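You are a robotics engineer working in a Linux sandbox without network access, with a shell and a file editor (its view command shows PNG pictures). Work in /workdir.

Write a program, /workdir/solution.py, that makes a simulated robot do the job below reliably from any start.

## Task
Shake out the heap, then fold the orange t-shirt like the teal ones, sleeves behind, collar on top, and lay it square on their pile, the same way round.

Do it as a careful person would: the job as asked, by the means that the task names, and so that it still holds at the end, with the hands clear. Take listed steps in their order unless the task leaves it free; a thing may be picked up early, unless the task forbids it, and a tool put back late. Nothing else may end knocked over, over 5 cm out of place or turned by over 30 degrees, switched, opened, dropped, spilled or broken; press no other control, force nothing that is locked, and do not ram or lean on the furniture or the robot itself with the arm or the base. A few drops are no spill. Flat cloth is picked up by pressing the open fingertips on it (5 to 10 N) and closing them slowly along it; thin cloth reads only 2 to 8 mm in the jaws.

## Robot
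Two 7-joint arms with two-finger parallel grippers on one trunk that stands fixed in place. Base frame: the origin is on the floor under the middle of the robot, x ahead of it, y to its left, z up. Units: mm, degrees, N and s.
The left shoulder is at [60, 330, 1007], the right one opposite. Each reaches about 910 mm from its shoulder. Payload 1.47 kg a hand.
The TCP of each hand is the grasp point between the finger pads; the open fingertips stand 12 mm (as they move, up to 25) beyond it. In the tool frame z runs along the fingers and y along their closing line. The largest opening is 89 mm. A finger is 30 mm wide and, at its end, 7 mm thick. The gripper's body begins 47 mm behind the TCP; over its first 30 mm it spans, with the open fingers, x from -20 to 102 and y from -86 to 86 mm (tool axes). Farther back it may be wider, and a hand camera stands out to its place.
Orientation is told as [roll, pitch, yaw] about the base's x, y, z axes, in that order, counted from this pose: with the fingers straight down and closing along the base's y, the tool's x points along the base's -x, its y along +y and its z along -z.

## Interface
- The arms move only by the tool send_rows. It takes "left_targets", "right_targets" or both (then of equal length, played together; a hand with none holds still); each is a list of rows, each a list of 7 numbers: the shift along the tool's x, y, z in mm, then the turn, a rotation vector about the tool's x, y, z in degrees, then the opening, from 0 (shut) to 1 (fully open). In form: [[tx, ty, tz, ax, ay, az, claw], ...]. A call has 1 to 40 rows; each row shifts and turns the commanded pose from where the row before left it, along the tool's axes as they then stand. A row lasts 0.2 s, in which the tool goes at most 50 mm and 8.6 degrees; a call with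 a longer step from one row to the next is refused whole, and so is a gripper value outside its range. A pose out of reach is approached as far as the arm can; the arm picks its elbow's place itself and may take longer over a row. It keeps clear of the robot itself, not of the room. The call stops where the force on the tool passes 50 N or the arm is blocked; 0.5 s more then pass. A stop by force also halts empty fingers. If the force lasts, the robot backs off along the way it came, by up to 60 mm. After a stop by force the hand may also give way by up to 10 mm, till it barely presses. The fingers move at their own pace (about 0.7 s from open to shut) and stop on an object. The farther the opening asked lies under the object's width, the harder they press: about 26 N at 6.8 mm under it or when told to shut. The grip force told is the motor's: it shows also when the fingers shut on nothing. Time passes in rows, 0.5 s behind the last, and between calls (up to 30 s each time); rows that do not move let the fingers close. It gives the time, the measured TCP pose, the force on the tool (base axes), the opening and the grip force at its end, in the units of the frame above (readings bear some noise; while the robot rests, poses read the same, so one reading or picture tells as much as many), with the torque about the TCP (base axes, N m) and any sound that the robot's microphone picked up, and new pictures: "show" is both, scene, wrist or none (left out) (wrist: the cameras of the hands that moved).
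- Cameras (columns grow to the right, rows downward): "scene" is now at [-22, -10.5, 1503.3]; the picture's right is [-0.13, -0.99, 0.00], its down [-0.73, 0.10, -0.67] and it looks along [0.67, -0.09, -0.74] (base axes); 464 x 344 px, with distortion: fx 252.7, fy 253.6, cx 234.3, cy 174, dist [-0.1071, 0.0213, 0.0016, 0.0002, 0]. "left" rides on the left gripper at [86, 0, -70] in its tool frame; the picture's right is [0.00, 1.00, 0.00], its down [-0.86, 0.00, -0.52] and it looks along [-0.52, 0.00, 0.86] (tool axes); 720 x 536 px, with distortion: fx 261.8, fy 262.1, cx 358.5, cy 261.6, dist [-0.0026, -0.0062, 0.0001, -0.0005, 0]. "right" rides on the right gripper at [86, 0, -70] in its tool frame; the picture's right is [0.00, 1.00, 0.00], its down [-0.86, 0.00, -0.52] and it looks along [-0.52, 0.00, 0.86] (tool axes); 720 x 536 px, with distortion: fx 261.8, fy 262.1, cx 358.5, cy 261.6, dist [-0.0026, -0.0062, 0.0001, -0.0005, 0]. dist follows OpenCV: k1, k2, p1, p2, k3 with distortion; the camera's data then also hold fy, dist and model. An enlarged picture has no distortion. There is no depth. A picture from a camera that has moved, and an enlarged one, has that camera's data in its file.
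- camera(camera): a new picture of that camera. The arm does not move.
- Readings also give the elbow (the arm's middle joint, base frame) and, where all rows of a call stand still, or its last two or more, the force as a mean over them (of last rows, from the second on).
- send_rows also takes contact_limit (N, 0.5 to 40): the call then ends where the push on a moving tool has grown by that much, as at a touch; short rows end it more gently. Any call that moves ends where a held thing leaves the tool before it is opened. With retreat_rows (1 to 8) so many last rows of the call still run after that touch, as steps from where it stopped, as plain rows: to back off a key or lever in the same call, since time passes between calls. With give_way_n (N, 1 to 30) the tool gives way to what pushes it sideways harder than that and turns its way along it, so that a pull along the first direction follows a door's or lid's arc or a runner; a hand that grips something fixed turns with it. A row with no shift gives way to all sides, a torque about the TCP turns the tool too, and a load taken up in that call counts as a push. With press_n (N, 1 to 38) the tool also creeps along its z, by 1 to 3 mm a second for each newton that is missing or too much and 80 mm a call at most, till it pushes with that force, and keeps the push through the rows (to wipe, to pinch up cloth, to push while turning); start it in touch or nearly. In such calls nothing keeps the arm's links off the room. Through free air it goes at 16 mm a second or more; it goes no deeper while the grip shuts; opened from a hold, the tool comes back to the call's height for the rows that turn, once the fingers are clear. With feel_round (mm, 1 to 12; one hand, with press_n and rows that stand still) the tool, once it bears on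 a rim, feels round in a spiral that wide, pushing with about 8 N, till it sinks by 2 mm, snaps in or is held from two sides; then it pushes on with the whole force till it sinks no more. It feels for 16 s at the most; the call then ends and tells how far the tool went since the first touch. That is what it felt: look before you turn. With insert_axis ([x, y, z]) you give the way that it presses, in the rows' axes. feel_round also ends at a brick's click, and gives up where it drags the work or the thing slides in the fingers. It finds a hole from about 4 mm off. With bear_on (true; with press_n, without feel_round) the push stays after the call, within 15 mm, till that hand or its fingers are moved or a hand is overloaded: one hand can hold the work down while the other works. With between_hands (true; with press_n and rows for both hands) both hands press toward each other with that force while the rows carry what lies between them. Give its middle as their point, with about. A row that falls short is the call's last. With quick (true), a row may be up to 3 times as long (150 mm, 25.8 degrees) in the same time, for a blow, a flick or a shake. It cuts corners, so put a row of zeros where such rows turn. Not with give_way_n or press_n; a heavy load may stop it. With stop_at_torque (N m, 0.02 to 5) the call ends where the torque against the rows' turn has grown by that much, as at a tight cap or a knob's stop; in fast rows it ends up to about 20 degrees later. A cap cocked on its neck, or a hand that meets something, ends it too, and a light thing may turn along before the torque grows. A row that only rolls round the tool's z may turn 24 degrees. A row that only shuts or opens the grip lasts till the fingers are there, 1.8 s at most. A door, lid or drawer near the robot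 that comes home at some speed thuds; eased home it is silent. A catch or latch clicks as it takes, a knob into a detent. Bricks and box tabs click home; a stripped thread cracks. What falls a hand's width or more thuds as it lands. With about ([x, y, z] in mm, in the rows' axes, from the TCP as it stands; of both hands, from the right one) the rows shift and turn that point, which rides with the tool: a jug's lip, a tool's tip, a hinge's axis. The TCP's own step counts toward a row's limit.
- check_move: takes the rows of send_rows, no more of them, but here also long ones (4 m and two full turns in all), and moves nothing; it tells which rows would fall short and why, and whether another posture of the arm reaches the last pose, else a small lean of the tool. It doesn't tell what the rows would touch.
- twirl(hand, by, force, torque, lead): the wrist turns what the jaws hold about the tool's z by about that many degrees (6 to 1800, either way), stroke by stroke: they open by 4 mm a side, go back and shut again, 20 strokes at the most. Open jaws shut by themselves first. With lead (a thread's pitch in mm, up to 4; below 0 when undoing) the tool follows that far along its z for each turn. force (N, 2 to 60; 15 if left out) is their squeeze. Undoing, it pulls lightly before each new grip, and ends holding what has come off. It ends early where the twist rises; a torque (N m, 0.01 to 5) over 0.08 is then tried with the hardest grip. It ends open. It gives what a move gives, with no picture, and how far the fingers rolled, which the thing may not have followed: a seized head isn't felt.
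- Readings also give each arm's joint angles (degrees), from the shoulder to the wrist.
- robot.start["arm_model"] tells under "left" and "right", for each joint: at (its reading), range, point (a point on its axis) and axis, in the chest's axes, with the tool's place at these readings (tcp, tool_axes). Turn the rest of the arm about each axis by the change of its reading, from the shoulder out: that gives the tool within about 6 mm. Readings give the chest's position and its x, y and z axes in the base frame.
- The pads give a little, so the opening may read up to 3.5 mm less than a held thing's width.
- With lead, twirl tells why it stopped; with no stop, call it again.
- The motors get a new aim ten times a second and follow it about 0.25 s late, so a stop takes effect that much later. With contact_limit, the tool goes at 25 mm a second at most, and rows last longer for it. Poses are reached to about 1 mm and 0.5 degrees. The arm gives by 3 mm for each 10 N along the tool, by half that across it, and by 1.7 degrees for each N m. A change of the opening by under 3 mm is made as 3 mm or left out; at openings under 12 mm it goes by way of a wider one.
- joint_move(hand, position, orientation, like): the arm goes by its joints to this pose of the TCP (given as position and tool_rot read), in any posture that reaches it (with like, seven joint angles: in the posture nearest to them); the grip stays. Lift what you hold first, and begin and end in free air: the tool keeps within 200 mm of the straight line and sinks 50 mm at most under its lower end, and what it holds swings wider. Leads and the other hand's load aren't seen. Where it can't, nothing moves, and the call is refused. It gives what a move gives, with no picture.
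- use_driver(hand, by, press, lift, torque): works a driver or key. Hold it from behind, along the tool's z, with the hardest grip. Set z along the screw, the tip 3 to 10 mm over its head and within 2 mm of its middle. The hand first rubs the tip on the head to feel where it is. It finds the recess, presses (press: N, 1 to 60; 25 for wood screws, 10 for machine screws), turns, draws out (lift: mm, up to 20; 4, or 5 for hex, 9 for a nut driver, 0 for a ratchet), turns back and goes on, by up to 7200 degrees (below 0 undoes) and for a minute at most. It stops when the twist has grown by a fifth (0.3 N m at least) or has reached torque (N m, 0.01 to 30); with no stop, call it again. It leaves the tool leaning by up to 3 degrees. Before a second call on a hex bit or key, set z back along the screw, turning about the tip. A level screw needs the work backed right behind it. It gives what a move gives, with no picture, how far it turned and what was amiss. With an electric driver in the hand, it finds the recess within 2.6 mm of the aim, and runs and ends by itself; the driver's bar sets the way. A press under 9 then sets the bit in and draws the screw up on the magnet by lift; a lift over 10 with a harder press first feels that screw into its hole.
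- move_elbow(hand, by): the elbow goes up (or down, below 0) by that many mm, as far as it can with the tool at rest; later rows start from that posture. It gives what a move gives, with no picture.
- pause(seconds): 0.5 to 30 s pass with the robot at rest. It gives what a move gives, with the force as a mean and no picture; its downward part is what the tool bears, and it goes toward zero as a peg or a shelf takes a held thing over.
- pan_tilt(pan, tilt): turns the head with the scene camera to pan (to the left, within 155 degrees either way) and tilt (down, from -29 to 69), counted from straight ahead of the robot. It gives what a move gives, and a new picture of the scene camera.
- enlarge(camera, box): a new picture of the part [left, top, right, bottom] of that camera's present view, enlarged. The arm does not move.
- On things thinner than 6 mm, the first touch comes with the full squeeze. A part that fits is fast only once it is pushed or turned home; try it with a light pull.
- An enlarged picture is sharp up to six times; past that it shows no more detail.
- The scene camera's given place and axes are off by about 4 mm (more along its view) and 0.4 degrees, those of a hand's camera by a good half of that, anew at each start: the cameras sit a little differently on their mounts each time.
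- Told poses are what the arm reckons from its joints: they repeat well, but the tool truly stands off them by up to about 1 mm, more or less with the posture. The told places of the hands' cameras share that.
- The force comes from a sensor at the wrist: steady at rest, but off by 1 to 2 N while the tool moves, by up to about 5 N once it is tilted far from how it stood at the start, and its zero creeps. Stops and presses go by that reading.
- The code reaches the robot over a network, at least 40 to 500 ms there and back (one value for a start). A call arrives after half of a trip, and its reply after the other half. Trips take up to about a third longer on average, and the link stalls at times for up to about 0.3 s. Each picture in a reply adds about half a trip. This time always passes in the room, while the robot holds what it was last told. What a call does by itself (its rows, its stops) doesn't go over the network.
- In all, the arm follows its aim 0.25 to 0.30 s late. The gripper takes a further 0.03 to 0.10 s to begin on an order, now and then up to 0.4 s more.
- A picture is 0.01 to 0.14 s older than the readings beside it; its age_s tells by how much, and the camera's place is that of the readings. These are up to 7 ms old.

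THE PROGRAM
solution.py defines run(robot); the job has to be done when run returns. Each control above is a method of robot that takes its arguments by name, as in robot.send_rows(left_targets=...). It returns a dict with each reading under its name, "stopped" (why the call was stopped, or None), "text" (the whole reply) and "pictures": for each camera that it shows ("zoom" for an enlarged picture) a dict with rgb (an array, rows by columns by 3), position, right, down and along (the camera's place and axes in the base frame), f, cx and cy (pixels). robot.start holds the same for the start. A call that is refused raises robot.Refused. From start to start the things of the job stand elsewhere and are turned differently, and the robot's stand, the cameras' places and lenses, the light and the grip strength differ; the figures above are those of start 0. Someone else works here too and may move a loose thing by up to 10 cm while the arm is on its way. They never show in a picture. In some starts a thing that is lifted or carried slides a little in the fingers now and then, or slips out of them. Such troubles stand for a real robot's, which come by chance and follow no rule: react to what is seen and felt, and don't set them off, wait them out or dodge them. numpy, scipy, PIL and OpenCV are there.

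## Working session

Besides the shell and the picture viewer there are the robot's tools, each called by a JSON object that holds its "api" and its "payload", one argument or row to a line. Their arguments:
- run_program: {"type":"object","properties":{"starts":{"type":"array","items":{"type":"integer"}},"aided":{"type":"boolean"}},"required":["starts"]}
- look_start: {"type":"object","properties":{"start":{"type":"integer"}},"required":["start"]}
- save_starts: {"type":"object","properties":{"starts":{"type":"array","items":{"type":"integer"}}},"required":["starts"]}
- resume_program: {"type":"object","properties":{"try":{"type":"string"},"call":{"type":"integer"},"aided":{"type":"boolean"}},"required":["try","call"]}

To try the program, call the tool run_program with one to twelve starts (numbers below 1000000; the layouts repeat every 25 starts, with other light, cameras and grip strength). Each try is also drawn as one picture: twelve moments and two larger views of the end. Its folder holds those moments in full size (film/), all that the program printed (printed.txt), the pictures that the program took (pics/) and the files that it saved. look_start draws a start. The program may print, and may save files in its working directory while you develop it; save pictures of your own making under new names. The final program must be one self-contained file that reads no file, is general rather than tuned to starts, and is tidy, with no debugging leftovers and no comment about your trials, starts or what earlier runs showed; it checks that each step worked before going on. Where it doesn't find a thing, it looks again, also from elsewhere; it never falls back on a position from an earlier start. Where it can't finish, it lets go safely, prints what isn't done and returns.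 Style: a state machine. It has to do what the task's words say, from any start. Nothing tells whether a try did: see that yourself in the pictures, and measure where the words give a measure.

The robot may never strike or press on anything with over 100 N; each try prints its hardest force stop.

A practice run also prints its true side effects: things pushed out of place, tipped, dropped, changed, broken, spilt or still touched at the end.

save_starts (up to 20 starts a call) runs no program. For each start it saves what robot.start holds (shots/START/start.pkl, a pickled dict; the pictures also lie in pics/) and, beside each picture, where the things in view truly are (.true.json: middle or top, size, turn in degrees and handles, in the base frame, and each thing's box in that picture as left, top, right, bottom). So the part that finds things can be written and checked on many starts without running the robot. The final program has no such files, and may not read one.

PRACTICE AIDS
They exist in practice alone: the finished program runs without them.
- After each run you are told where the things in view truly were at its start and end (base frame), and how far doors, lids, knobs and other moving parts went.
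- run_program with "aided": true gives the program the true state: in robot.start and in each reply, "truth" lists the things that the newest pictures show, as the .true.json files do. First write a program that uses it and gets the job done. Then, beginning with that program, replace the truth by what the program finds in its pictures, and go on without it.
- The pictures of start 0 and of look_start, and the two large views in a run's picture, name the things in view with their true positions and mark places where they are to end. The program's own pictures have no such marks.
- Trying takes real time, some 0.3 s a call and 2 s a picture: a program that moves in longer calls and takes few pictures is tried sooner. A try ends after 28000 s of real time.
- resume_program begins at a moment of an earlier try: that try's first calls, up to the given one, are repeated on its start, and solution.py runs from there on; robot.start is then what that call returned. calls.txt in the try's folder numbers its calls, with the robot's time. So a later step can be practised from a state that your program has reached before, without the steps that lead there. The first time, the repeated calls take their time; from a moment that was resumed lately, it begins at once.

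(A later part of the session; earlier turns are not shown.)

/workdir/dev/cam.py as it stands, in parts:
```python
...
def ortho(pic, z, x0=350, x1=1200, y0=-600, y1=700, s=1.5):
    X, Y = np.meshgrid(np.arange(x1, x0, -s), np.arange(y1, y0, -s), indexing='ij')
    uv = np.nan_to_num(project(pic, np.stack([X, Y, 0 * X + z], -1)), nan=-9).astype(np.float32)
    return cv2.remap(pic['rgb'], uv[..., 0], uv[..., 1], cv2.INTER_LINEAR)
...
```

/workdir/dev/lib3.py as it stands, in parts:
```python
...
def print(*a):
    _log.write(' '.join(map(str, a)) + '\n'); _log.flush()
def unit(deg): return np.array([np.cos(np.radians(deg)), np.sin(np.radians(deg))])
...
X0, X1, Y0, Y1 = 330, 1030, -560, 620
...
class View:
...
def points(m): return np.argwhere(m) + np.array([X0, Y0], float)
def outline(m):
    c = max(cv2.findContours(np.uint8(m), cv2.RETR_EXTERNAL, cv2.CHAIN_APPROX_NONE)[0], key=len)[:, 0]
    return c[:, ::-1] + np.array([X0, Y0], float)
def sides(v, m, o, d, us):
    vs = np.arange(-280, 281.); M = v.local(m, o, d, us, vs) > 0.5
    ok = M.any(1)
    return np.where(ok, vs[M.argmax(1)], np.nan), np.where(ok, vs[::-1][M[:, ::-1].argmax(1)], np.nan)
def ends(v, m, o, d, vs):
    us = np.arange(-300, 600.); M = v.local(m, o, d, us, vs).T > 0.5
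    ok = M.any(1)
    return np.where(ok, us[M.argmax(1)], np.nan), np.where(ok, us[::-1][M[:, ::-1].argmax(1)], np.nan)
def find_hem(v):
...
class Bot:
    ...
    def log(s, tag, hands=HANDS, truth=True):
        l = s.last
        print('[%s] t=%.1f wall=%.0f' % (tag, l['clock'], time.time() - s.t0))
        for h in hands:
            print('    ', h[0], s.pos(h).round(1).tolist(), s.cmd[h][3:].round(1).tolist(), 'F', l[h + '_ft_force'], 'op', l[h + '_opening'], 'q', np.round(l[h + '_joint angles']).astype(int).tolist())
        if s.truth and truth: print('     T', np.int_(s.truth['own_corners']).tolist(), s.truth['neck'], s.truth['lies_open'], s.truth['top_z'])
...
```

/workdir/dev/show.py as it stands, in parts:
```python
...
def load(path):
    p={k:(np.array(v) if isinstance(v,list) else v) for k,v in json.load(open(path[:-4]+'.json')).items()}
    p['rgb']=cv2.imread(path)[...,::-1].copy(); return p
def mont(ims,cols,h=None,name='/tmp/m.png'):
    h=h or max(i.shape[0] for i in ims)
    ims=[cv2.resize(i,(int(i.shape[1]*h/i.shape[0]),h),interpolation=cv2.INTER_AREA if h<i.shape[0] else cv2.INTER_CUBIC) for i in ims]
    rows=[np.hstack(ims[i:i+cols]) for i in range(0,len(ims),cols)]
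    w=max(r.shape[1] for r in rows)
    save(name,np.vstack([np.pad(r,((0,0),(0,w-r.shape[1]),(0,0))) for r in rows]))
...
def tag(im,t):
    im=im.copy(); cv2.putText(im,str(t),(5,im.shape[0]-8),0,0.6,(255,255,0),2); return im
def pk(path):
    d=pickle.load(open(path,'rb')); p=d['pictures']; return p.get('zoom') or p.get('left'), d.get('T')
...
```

View /tmp/m.png

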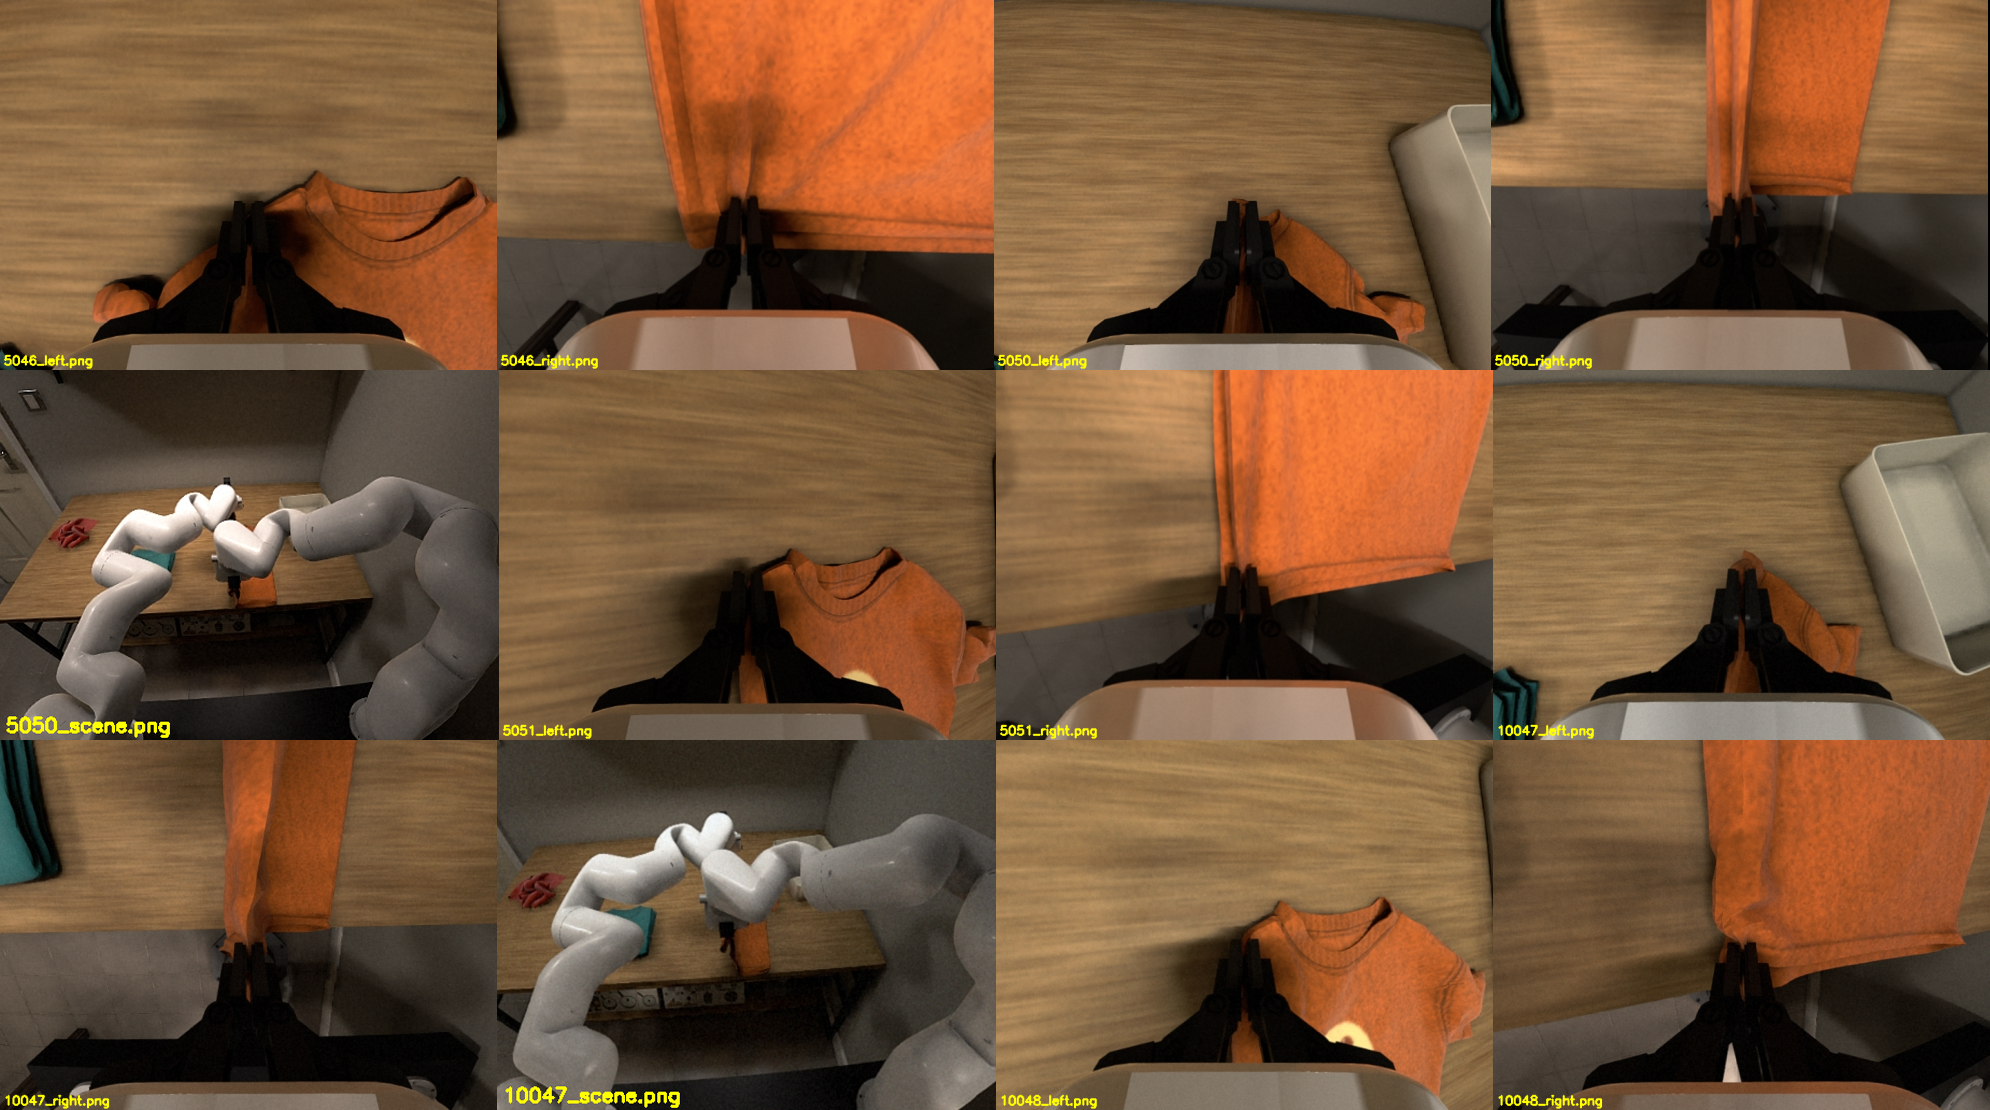

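View /workdir/runs/009_start5/film.png

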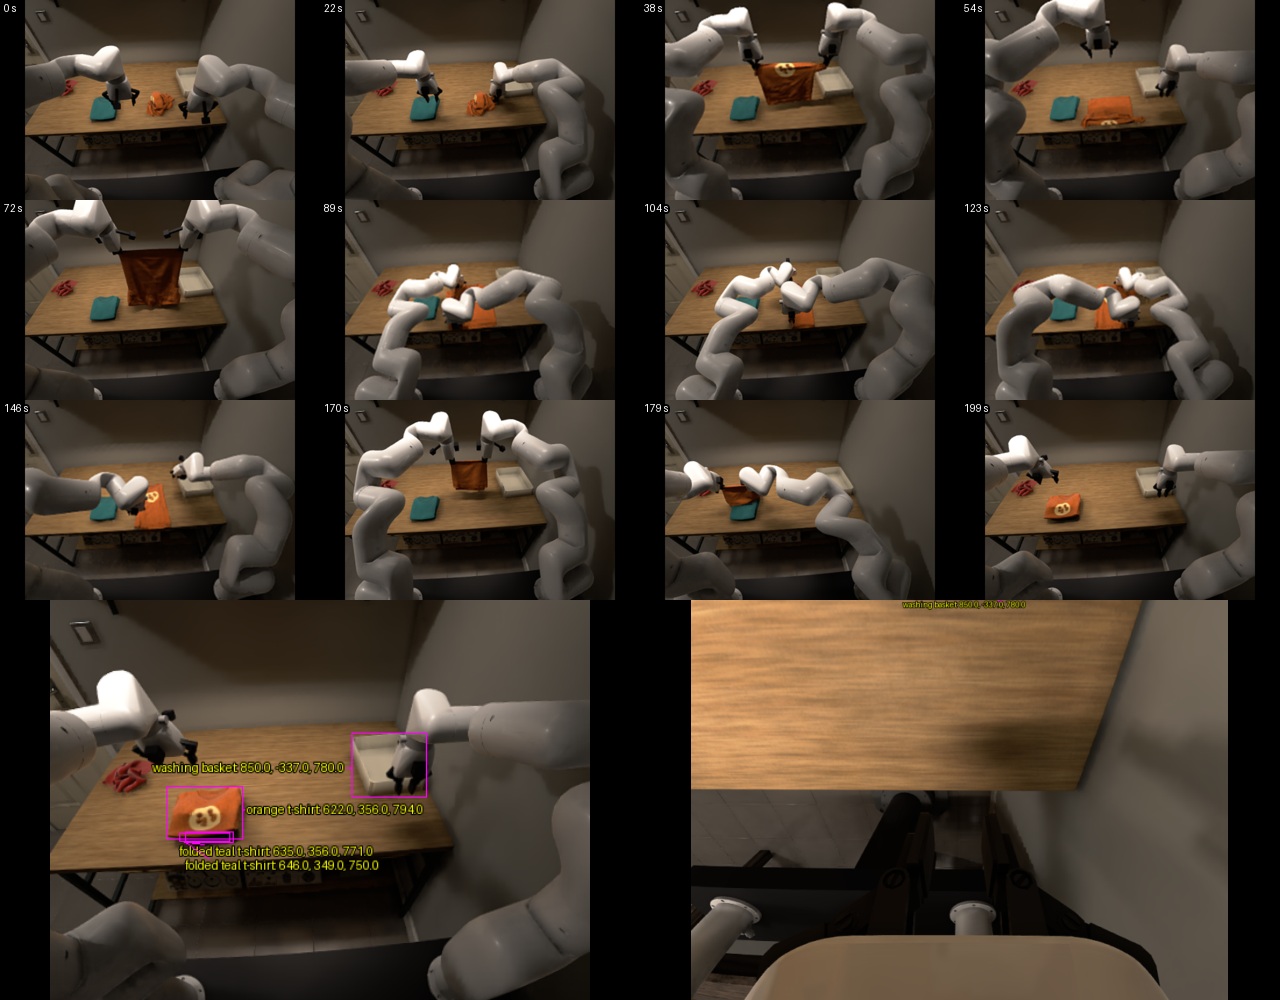

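```bash
cd /workdir; cat > /tmp/meas.py <<'E'
import sys,glob,pickle,os
os.chdir('/tmp'); exec(open('/workdir/dev/lib3.py').read()); import builtins; print=builtins.print
run=sys.argv[1]
for s in map(int,sys.argv[2].split(',')):
    fs=sorted(glob.glob(f'/workdir/runs/{run}_start{s}/*.pkl')); out=[]
    D=lambda t:[pickle.load(open(f,'rb')) for f in fs if f.endswith(t+'.pkl')]
    p2=D('pass2')[-1]; v=View([p2['pictures']['left'],p2['pictures']['zoom']],743); wood=v.wood; sc,o,d,W=find_hem(v)
    sd=D('side')[-1]; v=View([sd['pictures']['left'],sd['pictures']['zoom']],747,wood); lo,hi=sides(v,v.shirt,o,d,np.array([40.,120,210,300,380]))
    f=D('final')[-1]; v=View([f['pictures']['left']],790,wood); pc=np.array(f['P']['centre'][:2]); pd=unit(f['P']['yaw']+90)
    l2,h2=sides(v,v.shirt,pc,pd,np.array([-90.,-40,10,50,75])); e0,e1=ends(v,v.shirt,pc,pd,np.array([-80.,-55,0,55,80]))
    print(s,'W',W,'strip',lo,hi,'final',l2,h2,'ends',e0,e1,'topz',p2['T']['top_z'],sd['T']['top_z'],f['T']['top_z'])
E
python3 /tmp/meas.py 009 0,5,7,10,1,2,3,6,9; sed -n 84,100p runs/009_start8/log.txt | cut -c1-200; python3 -c "
import pickle; d=pickle.load(open('runs/009_start5/07_final.pkl','rb')); print(d['T']); print(d['P'])"
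```

```text
0 W 322.0 strip [-122. -121. -115. -110. -108.] [100. 100. 103.  99. 104.] final [-121. -118. -118. -116. -118.] [116. 125. 136. 145. 143.] ends [-118. -119. -119. -118. -113.] [110. 115. 119. 122. 109.] topz 770.0 770.0 805.0
5 W 321.0 strip [-122. -117. -107. -104. -102.] [119. 111. 106.  99. 101.] final [-118. -120. -123. -121. -116.] [115. 116. 123. 125. 126.] ends [-119. -119. -120. -121. -121.] [103. 110. 100. 108.  98.] topz 772.0 769.0 816.0
7 W 316.0 strip [-107. -111. -117. -120. -117.] [ 98. 104. 104. 102. 119.] final [-125. -121. -124. -122. -111.] [124. 125. 124. 118. 106.] ends [-113. -116. -116. -113. -111.] [105. 123. 122. 120. 107.] topz 774.0 772.0 818.0
10 W 318.0 strip [-116. -113. -108. -108. -108.] [108. 113. 109. 104. 108.] final [-115. -113. -112. -112. -111.] [116. 116. 121. 128. 128.] ends [-125. -124. -121. -121. -121.] [103. 115. 104. 111. 100.] topz 773.0 767.0 813.0
1 W 307.0 strip [ -99.  -98.  -98. -102. -106.] [137. 107.  95. 103. 106.] final [-111. -117. -120. -121. -113.] [100. 117. 119. 109. 105.] ends [-113. -114. -114. -115. -113.] [102. 109.  95. 101.  99.] topz 769.0 774.0 830.0
2 W 314.0 strip [-109. -104. -106. -105. -107.] [111. 107. 105. 106. 107.] final [-115. -118. -131. -129. -116.] [114. 122. 130. 127. 118.] ends [-111. -112. -112. -114. -115.] [ 98. 105. 101. 107.  97.] topz 779.0 768.0 812.0
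3 W 290.5 strip [-131. -123. -117. -112. -108.] [129. 123. 115. 109. 105.] final [-129. -126. -131. -129. -115.] [127. 131. 136. 136. 131.] ends [-121. -121. -121. -122. -122.] [ 99. 108. 105.  97. 104.] topz 770.0 765.0 814.0
6 W 307.0 strip [-119. -112. -109. -104. -105.] [ 98. 102. 105. 107. 107.] final [-117. -124. -133. -134. -122.] [120. 126. 121. 112. 106.] ends [-113. -117. -118. -113. -111.] [112. 118. 119. 122. 103.] topz 769.0 770.0 827.0
9 W 318.0 strip [-110. -110. -109. -109. -107.] [121. 111. 105.  98. 112.] final [-120. -118. -123. -117. -111.] [119. 120. 117. 122. 117.] ends [-114. -117. -117. -118. -118.] [103. 118. 107. 116. 101.] topz 770.0 769.0 820.0
     T [[471, 140, 742], [466, -110, 754], [790, -182, 741], [774, 39, 747]] [870.0, 15.0, 742.0] 0.75 769.0
[ttaut] t=130.3 wall=2214
     l [467.8, -73.3, 766.9] [15.0, -0.2, -0.7, 0.0] F [0.9, 0.2, 0.1] op 1.5 q [12, 35, 40, 112, -53, 41, 84]
     r [868.8, -75.7, 769.7] [38.9, 1.0, -0.7, 0.0] F [-1.1, 0.5, 0.1] op 2.0 q [23, 71, -9, 51, -14, 22, 35]
     T [[474, 139, 742], [466, -106, 754], [788, -176, 741], [774, 39, 747]] [872.0, 18.0, 742.0] 0.7 778.0
pull 20.35082199514943
[ttop] t=132.8 wall=2271
     l [470.4, 49.7, 874.3] [15.0, -0.2, -0.7, 0.0] F [0.9, 0.0, -0.2] op 1.5 q [-16, 3, 54, 130, -20, 37, 51]
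     r [869.0, 45.8, 878.6] [58.0, 6.8, -0.7, 0.0] F [-1.3, 0.7, 0.1] op 2.0 q [39, 70, -28, 50, -17, 10, 58]
     T [[476, 139, 742], [466, 12, 858], [784, 1, 753], [774, 39, 747]] [876.0, 41.0, 774.0] 0.32 879.0
[tdown] t=136.1 wall=2375
     l [474.1, -82.6, 760.4] [15.3, 24.8, -0.7, 0.0] F [0.1, 0.6, 0.6] op 1.5 q [31, 51, 35, 82, -54, 79, 82]
     r [861.7, -84.3, 763.9] [31.3, 24.6, -0.7, 0.0] F [-0.5, 0.6, 0.5] op 2.0 q [2, 71, 24, 56, -4, 20, 7]
     T [[476, 139, 742], [464, -80, 742], [770, -4, 741], [773, 38, 747]] [871.0, 10.0, 742.0] 0.61 769.0
  !! ['the right forearm leant on something, up to 10 N']
  !! ['the right forearm leant on something, up to 22 N', 'stopped in row 2 (right hand): the arm was blocked; the commanded pose is now the measured one']
[side] t=142.1 wall=2421
{'name': 'orange t-shirt', 'centre': [622.0, 356.0, 794.0], 'corners': [[524.0, 466.0, 792.0], [534.0, 237.0, 794.0], [727.0, 254.0, 803.0], [705.0, 483.0, 795.0]], 'top_z': 816.0, 'own_corners': [[688.0, 464.0, 766.0], [700.0, 267.0, 783.0], [646.0, 308.0, 800.0], [668.0, 409.0, 785.0]], 'lies_open': 0.35, 'neck': [735.0, 355.0, 783.0]}
{'name': 'folded teal t-shirt', 'centre': [635.0, 356.0, 771.0], 'size': [189.0, 229.0, 21.0], 'yaw': -88.0, 'tilt': 0, 'foot_top_z': [761.0, 782.0]}
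```

```bash
cd /workdir; python3 -c "
import sys; sys.path.insert(0,'dev')
from show import *
import glob
ims=[]
for s,fs in ((5,['01_hang','06_mhang']),(10,['01_hang','06_mhang']),(2,['01_hang','02_hang','07_mhang']),(4,['01_hang'])):
    for f in fs: ims.append(tag(pk(f'runs/009_start{s}/{f}.pkl')[0]['rgb'],str(s)+' '+f))
for s in (5,10):
    fs=sorted(glob.glob(f'runs/009_start{s}/pics/*left.png'))
    for f in fs[-5:-1]: ims.append(tag(load(f)['rgb'],str(s)+' '+f.split('/')[-1]))
mont(ims,4,340)
"
```

```text
(no output)
```

View /tmp/m.png

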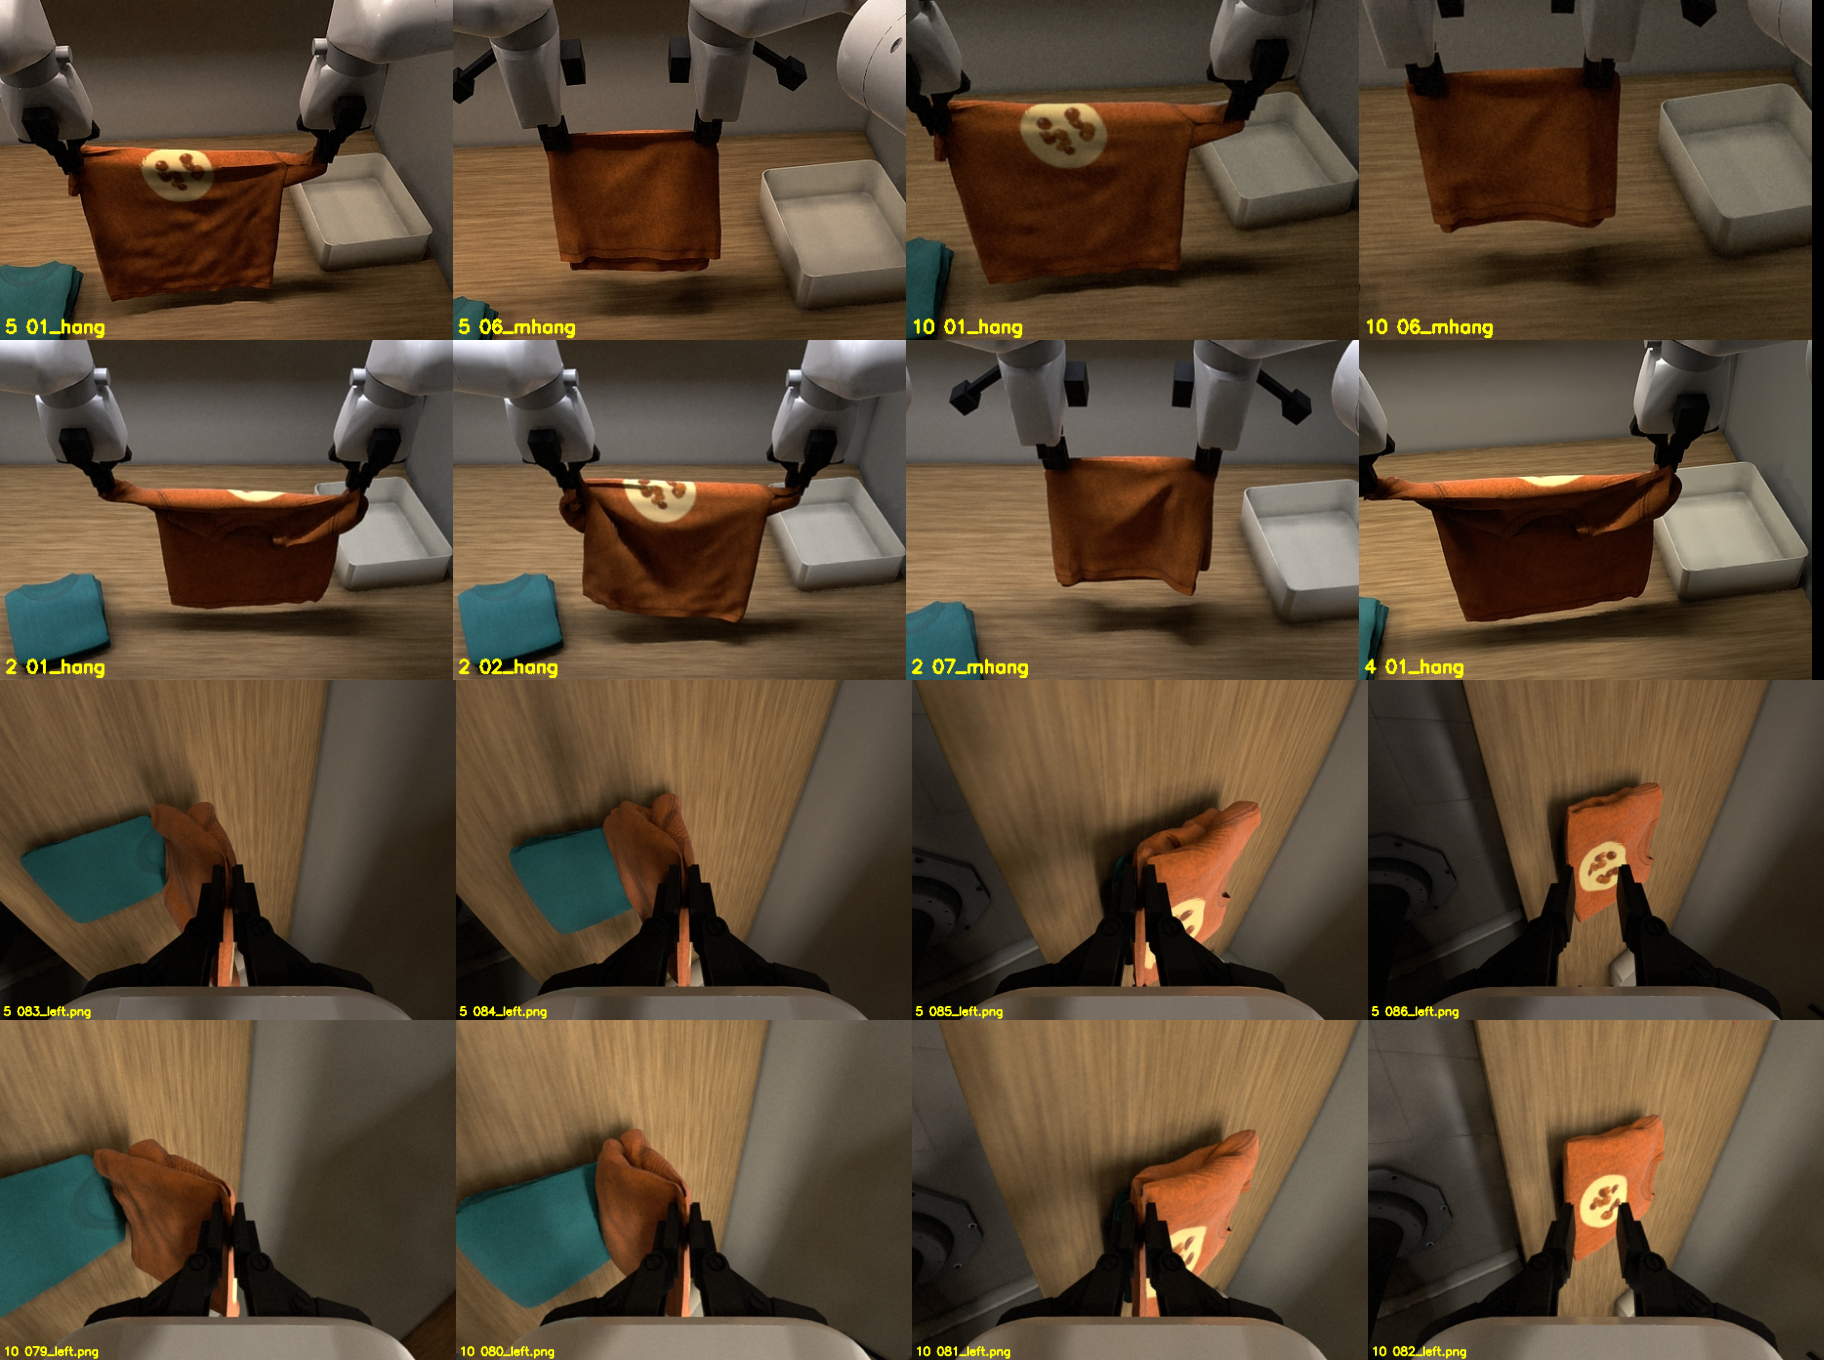

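```bash
cd /workdir; cat > dev/fk.py <<'E'
import pickle,numpy as np
from scipy.spatial.transform import Rotation as Rot
AM=pickle.load(open('/workdir/shots/0/start.pkl','rb'))['arm_model']
def fk(h,q):
    m=AM[h]; R=np.eye(3); t=np.zeros(3); pts=[]; ax=[]
    for i in range(7):
        p=np.array(m['point'][i]); a=np.array(m['axis'][i]); pts.append(R@p+t+[0,0,1007]); ax.append(R@a)
        Q=Rot.from_rotvec(a/np.linalg.norm(a)*np.radians(q[i]-m['at'][i])).as_matrix()
        t=R@(p-Q@p)+t; R=R@Q
    return np.array(pts),np.array(ax),R@np.array(m['tcp'])+t+[0,0,1007],R@np.array(m['tool_axes']).T
E
cat > /tmp/e.py <<'E'
import sys,re; sys.path.insert(0,'/workdir/dev')
from fk import *
for s in sys.argv[2].split(','):
    out=[]
    for l in open(f'/workdir/runs/{sys.argv[1]}_start{s}/log.txt'):
        if l.startswith('['): tag=l[1:l.index(']')]
        if l.strip().startswith('r ['):
            q=eval(l.split(' q ')[1]); p=fk('right',q)[0]; out.append(f'{tag}:{p[3][1]:.0f}')
    print(s,' '.join(out))
E
python3 /tmp/e.py 009 5,8,12,1,2; grep -c leant runs/009*/log.txt; sed -n 58,75p runs/009_start4/log.txt | cut -c1-200; ls runs/00[4-7]*/*.pkl | head -20
```

```text
5 press:-267 pinched:-267 taut:-301 shaken:-306 laid:-297 press:-265 pinched:-270 taut:-309 shaken:-313 laid:-293 press:-199 pinched:-199 ttaut:-209 ttop:-271 tdown:-163 press:-224 pinched:-228 ttaut:-219 ttop:-173 tdown:-263 press:-260 pinched:-260 mtaut:-265 mhang:-262 over:-146 touch:-128 laid:-103 free:-123
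8 press:-263 pinched:-263 taut:-298 shaken:-307 laid:-295 press:-266 pinched:-267 taut:-309 shaken:-314 laid:-293 press:-196 pinched:-196 ttaut:-206 ttop:-286 tdown:-126 press:-229 pinched:-227 ttaut:-223 ttop:-166 tdown:-298 press:-286 pinched:-286 mtaut:-295 mhang:-303 over:-157 touch:-119 laid:-42 free:-53
12 press:-249 pinched:-249 taut:-291 shaken:-301 laid:-288 press:-247 pinched:-254 taut:-303 shaken:-316 laid:-289 press:-182 pinched:-182 ttaut:-192 ttop:-272 tdown:-112 press:-222 pinched:-226 ttaut:-214 ttop:-147 tdown:-297 press:-300 pinched:-300 mtaut:-304 mhang:-292 over:-140 touch:-129 laid:-134 free:-155
1 press:-251 pinched:-247 taut:-294 shaken:-304 turned:-233 swapped:-286 press:-204 pinched:-208 taut:-287 shaken:-299 laid:-284 press:-248 pinched:-255 taut:-302 shaken:-314 laid:-289 press:-185 pinched:-185 ttaut:-195 ttop:-273 tdown:-147 press:-228 pinched:-228 ttaut:-225 ttop:-177 tdown:-266 press:-246 pinched:-246 mtaut:-252 mhang:-258 over:-123 touch:-101 laid:-102 free:-125
2 press:-263 pinched:-263 taut:-298 shaken:-307 turned:-240 swapped:-292 press:-210 pinched:-210 taut:-289 shaken:-301 laid:-286 press:-260 pinched:-262 taut:-304 shaken:-314 laid:-288 press:-189 pinched:-189 ttaut:-200 ttop:-282 tdown:-155 press:-228 pinched:-228 ttaut:-226 ttop:-177 tdown:-267 press:-247 pinched:-247 mtaut:-253 mhang:-256 over:-110 touch:-102 laid:-122 free:-166
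runs/009_start0/log.txt:0
runs/009_start1/log.txt:0
runs/009_start10/log.txt:0
runs/009_start12/log.txt:0
runs/009_start2/log.txt:0
runs/009_start3/log.txt:0
runs/009_start4/log.txt:0
runs/009_start5/log.txt:0
runs/009_start6/log.txt:0
runs/009_start7/log.txt:0
runs/009_start8/log.txt:3
runs/009_start9/log.txt:0
     T [[628, 97, 742], [671, -80, 742], [488, -187, 749], [495, 207, 753]] [543.0, 17.0, 748.0] 0.41 788.0
  !! ["stopped in row 3 (left hand): the force on the tool changed by as much as was asked; the commanded pose now lies on the row's line, as far along as the tool got"]
[taut] t=93.6 wall=2141
     l [616.3, 116.9, 1197.5] [18.6, -4.1, -90.0, 0.0] F [0.0, -4.5, -0.3] op 4.0 q [22, 14, 1, 64, -2, 84, -69]
     r [615.0, -119.2, 1197.2] [18.6, 4.1, 90.0, 0.0] F [-0.9, 3.8, -0.1] op 4.8 q [16, 13, 7, 65, -4, 84, -68]
     T [[590, 138, 955], [604, -101, 939], [625, -186, 1135], [604, 197, 1140]] [628.0, 2.0, 1096.0] 0.14 1221.0
[shaken] t=96.7 wall=2291
     l [619.4, 111.6, 1180.2] [31.2, -7.1, -90.0, 0.0] F [-0.3, -0.9, 0.3] op 4.0 q [22, 0, 2, 92, -6, 58, -65]
     r [619.0, -111.5, 1180.9] [31.2, 7.1, 90.0, 0.0] F [-1.4, -0.2, 0.3] op 4.8 q [16, 0, 8, 92, -7, 58, -64]
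     T [[594, 127, 934], [600, -100, 921], [624, -174, 1112], [600, 189, 1111]] [625.0, 1.0, 1075.0] 0.15 1204.0
[laid] t=102.8 wall=2518
     l [474.8, 132.3, 753.4] [20.0, 0.0, -90.0, 0.0] F [0.7, -0.6, 0.7] op 4.0 q [36, 13, -13, 144, -44, 7, -23]
     r [475.5, -91.5, 754.0] [20.0, 0.0, 90.0, 0.0] F [0.4, 0.0, 2.0] op 3.6 q [31, 15, -3, 139, -48, 12, -16]
     T [[669, 163, 742], [696, -70, 742], [537, -154, 754], [527, 224, 750]] [586.0, 26.0, 746.0] 0.54 777.0
[pass2] t=108.3 wall=2557
     T [[669, 163, 742], [696, -70, 742], [540, -155, 750], [525, 223, 749]] [587.0, 25.0, 746.0] 0.56 778.0
hem 0.8487199 [720.18636669  33.42511613] [-0.9987125   0.05072818] 286.0
tuck 1 -2.0 260.0
runs/004_start0/01_aside.pkl
runs/004_start0/02_z.pkl
runs/004_start0/03_pile.pkl
runs/004_start0/04_over.pkl
runs/004_start0/05_up.pkl
runs/004_start0/06_pt.pkl
runs/005_start0/01_up.pkl
runs/005_start0/02_pt.pkl
runs/005_start1/01_up.pkl
runs/005_start1/02_pt.pkl
runs/005_start5/01_up.pkl
runs/005_start5/02_pt.pkl
runs/005_start6/01_up.pkl
runs/005_start6/02_pt.pkl
runs/006_start5/01_look.pkl
runs/006_start5/02_z.pkl
runs/007_start0/01_heap.pkl
runs/007_start0/02_pass1.pkl
runs/007_start0/03_pass2.pkl
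runs/007_start0/04_pass3.pkl
```

```bash
cd /workdir; python3 -c "
import sys; sys.path.insert(0,'dev')
from show import *
import glob,json
ims=[]
for s in (0,1,7,19):
  T=[t for t in json.load(open(f'shots/{s}/pics/000_scene.true.json'))['things'] if 'orange' in t['name']][0]
  for c in ('scene','left','right'):
    box=(480,800,-220,100); im=ortho(load(f'shots/{s}/pics/000_{c}.png'),743,*box,0.8)
    for q,col in zip(T['own_corners'],[(0,255,0)]*2+[(0,255,255)]*2): cv2.circle(im,(int((box[3]-q[1])/.8),int((box[1]-q[0])/.8)),3,col,-1)
    ims.append(tag(im,f'{s} {c}'))
mont(ims,6,320)
"
```

```text
(no output)
```

View /tmp/m.png

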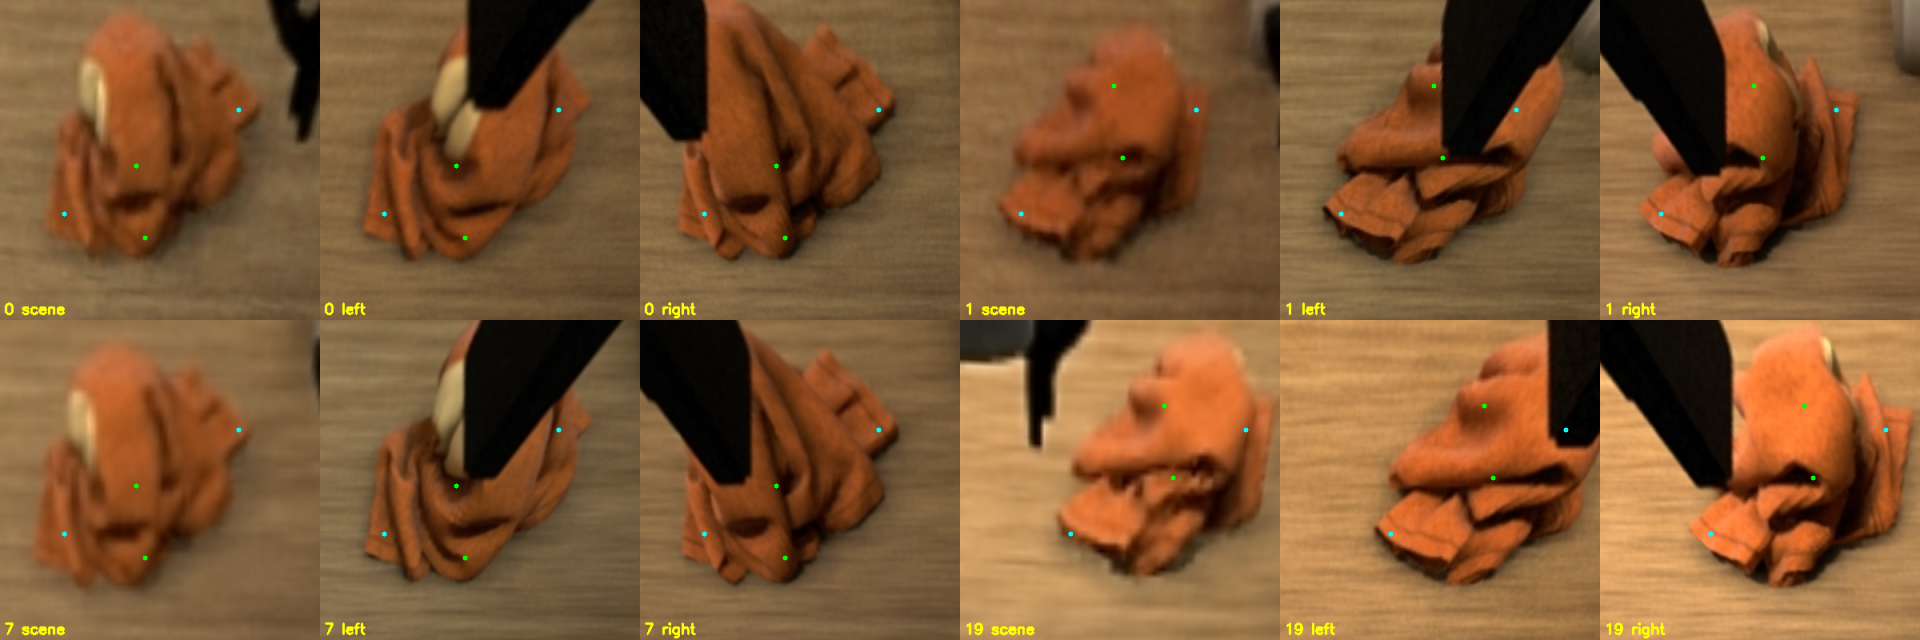

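```bash
cd /workdir; ls runs/007*/01_heap.pkl; cat > /tmp/h.py <<'E'
import sys,glob,pickle,os
os.chdir('/tmp'); exec(open('/workdir/dev/lib3.py').read()); import builtins; print=builtins.print
sys.path.insert(0,'/workdir/dev'); from show import mont
from scipy.spatial.distance import cdist
ims=[]
for f in sorted(glob.glob('/workdir/runs/007*/01_heap.pkl')):
    d=pickle.load(open(f,'rb')); p=d['pictures']; print(p.keys(), [np.round(q['position']) for q in p.values()],[q['rgb'].shape for q in p.values()])
    v=View(list(p.values()),743); o=outline(v.shirt); D=cdist(o,o); i,j=np.unravel_index(D.argmax(),D.shape); pts=points(v.shirt)
    im=v.rgb.copy()
    for e in (o[i],o[j]):
        near=pts[np.linalg.norm(pts-e,axis=1)<30].mean(0); print(e,near.round())
        cv2.circle(im,(int(near[1]-Y0),int(near[0]-X0)),3,(0,0,255),-1)
    for q in d['T']['own_corners'][2:]: cv2.circle(im,(int(q[1]-Y0),int(q[0]-X0)),2,(0,255,255),-1)
    print(d['T']['own_corners'][2:])
    ims.append(im[::-1,::-1].copy())
mont([ims[0],ims[1],ims[0][200:540,470:830],ims[1][200:540,470:830],ims[2][200:540,470:830],ims[3][200:540,470:830]],2,480)
E
python3 /tmp/h.py
```

```text
runs/007_start0/01_heap.pkl
runs/007_start1/01_heap.pkl
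runs/007_start2/01_heap.pkl
runs/007_start3/01_heap.pkl
runs/007_start5/01_heap.pkl
runs/007_start7/01_heap.pkl
dict_keys(['zoom']) [array([ 657.,   60., 1194.])] [(540, 720, 3)]
[ 697. -160.] [ 695. -144.]
[572.  59.] [580.  45.]
[[690.0, -139.0, 741.0], [586.0, 36.0, 741.0]]
dict_keys(['zoom']) [array([ 656.,   61., 1194.])] [(540, 720, 3)]
[ 701. -157.] [ 692. -143.]
[580.  55.] [582.  38.]
[[586.0, 39.0, 741.0], [690.0, -136.0, 741.0]]
dict_keys(['zoom']) [array([ 658.,   60., 1194.])] [(540, 720, 3)]
[ 706. -155.] [ 696. -141.]
[584.  57.] [585.  40.]
[[586.0, 39.0, 741.0], [690.0, -136.0, 741.0]]
dict_keys(['zoom']) [array([ 657.,   60., 1195.])] [(540, 720, 3)]
[ 705. -153.] [ 696. -139.]
[583.  61.] [584.  44.]
[[586.0, 39.0, 741.0], [690.0, -136.0, 741.0]]
dict_keys(['zoom']) [array([ 657.,   60., 1195.])] [(540, 720, 3)]
[ 695. -163.] [ 695. -146.]
[571.  58.] [580.  44.]
[[690.0, -139.0, 741.0], [586.0, 36.0, 741.0]]
dict_keys(['zoom']) [array([ 657.,   60., 1193.])] [(540, 720, 3)]
[ 695. -158.] [ 693. -142.]
[571.  60.] [579.  46.]
[[690.0, -139.0, 741.0], [586.0, 36.0, 741.0]]
```

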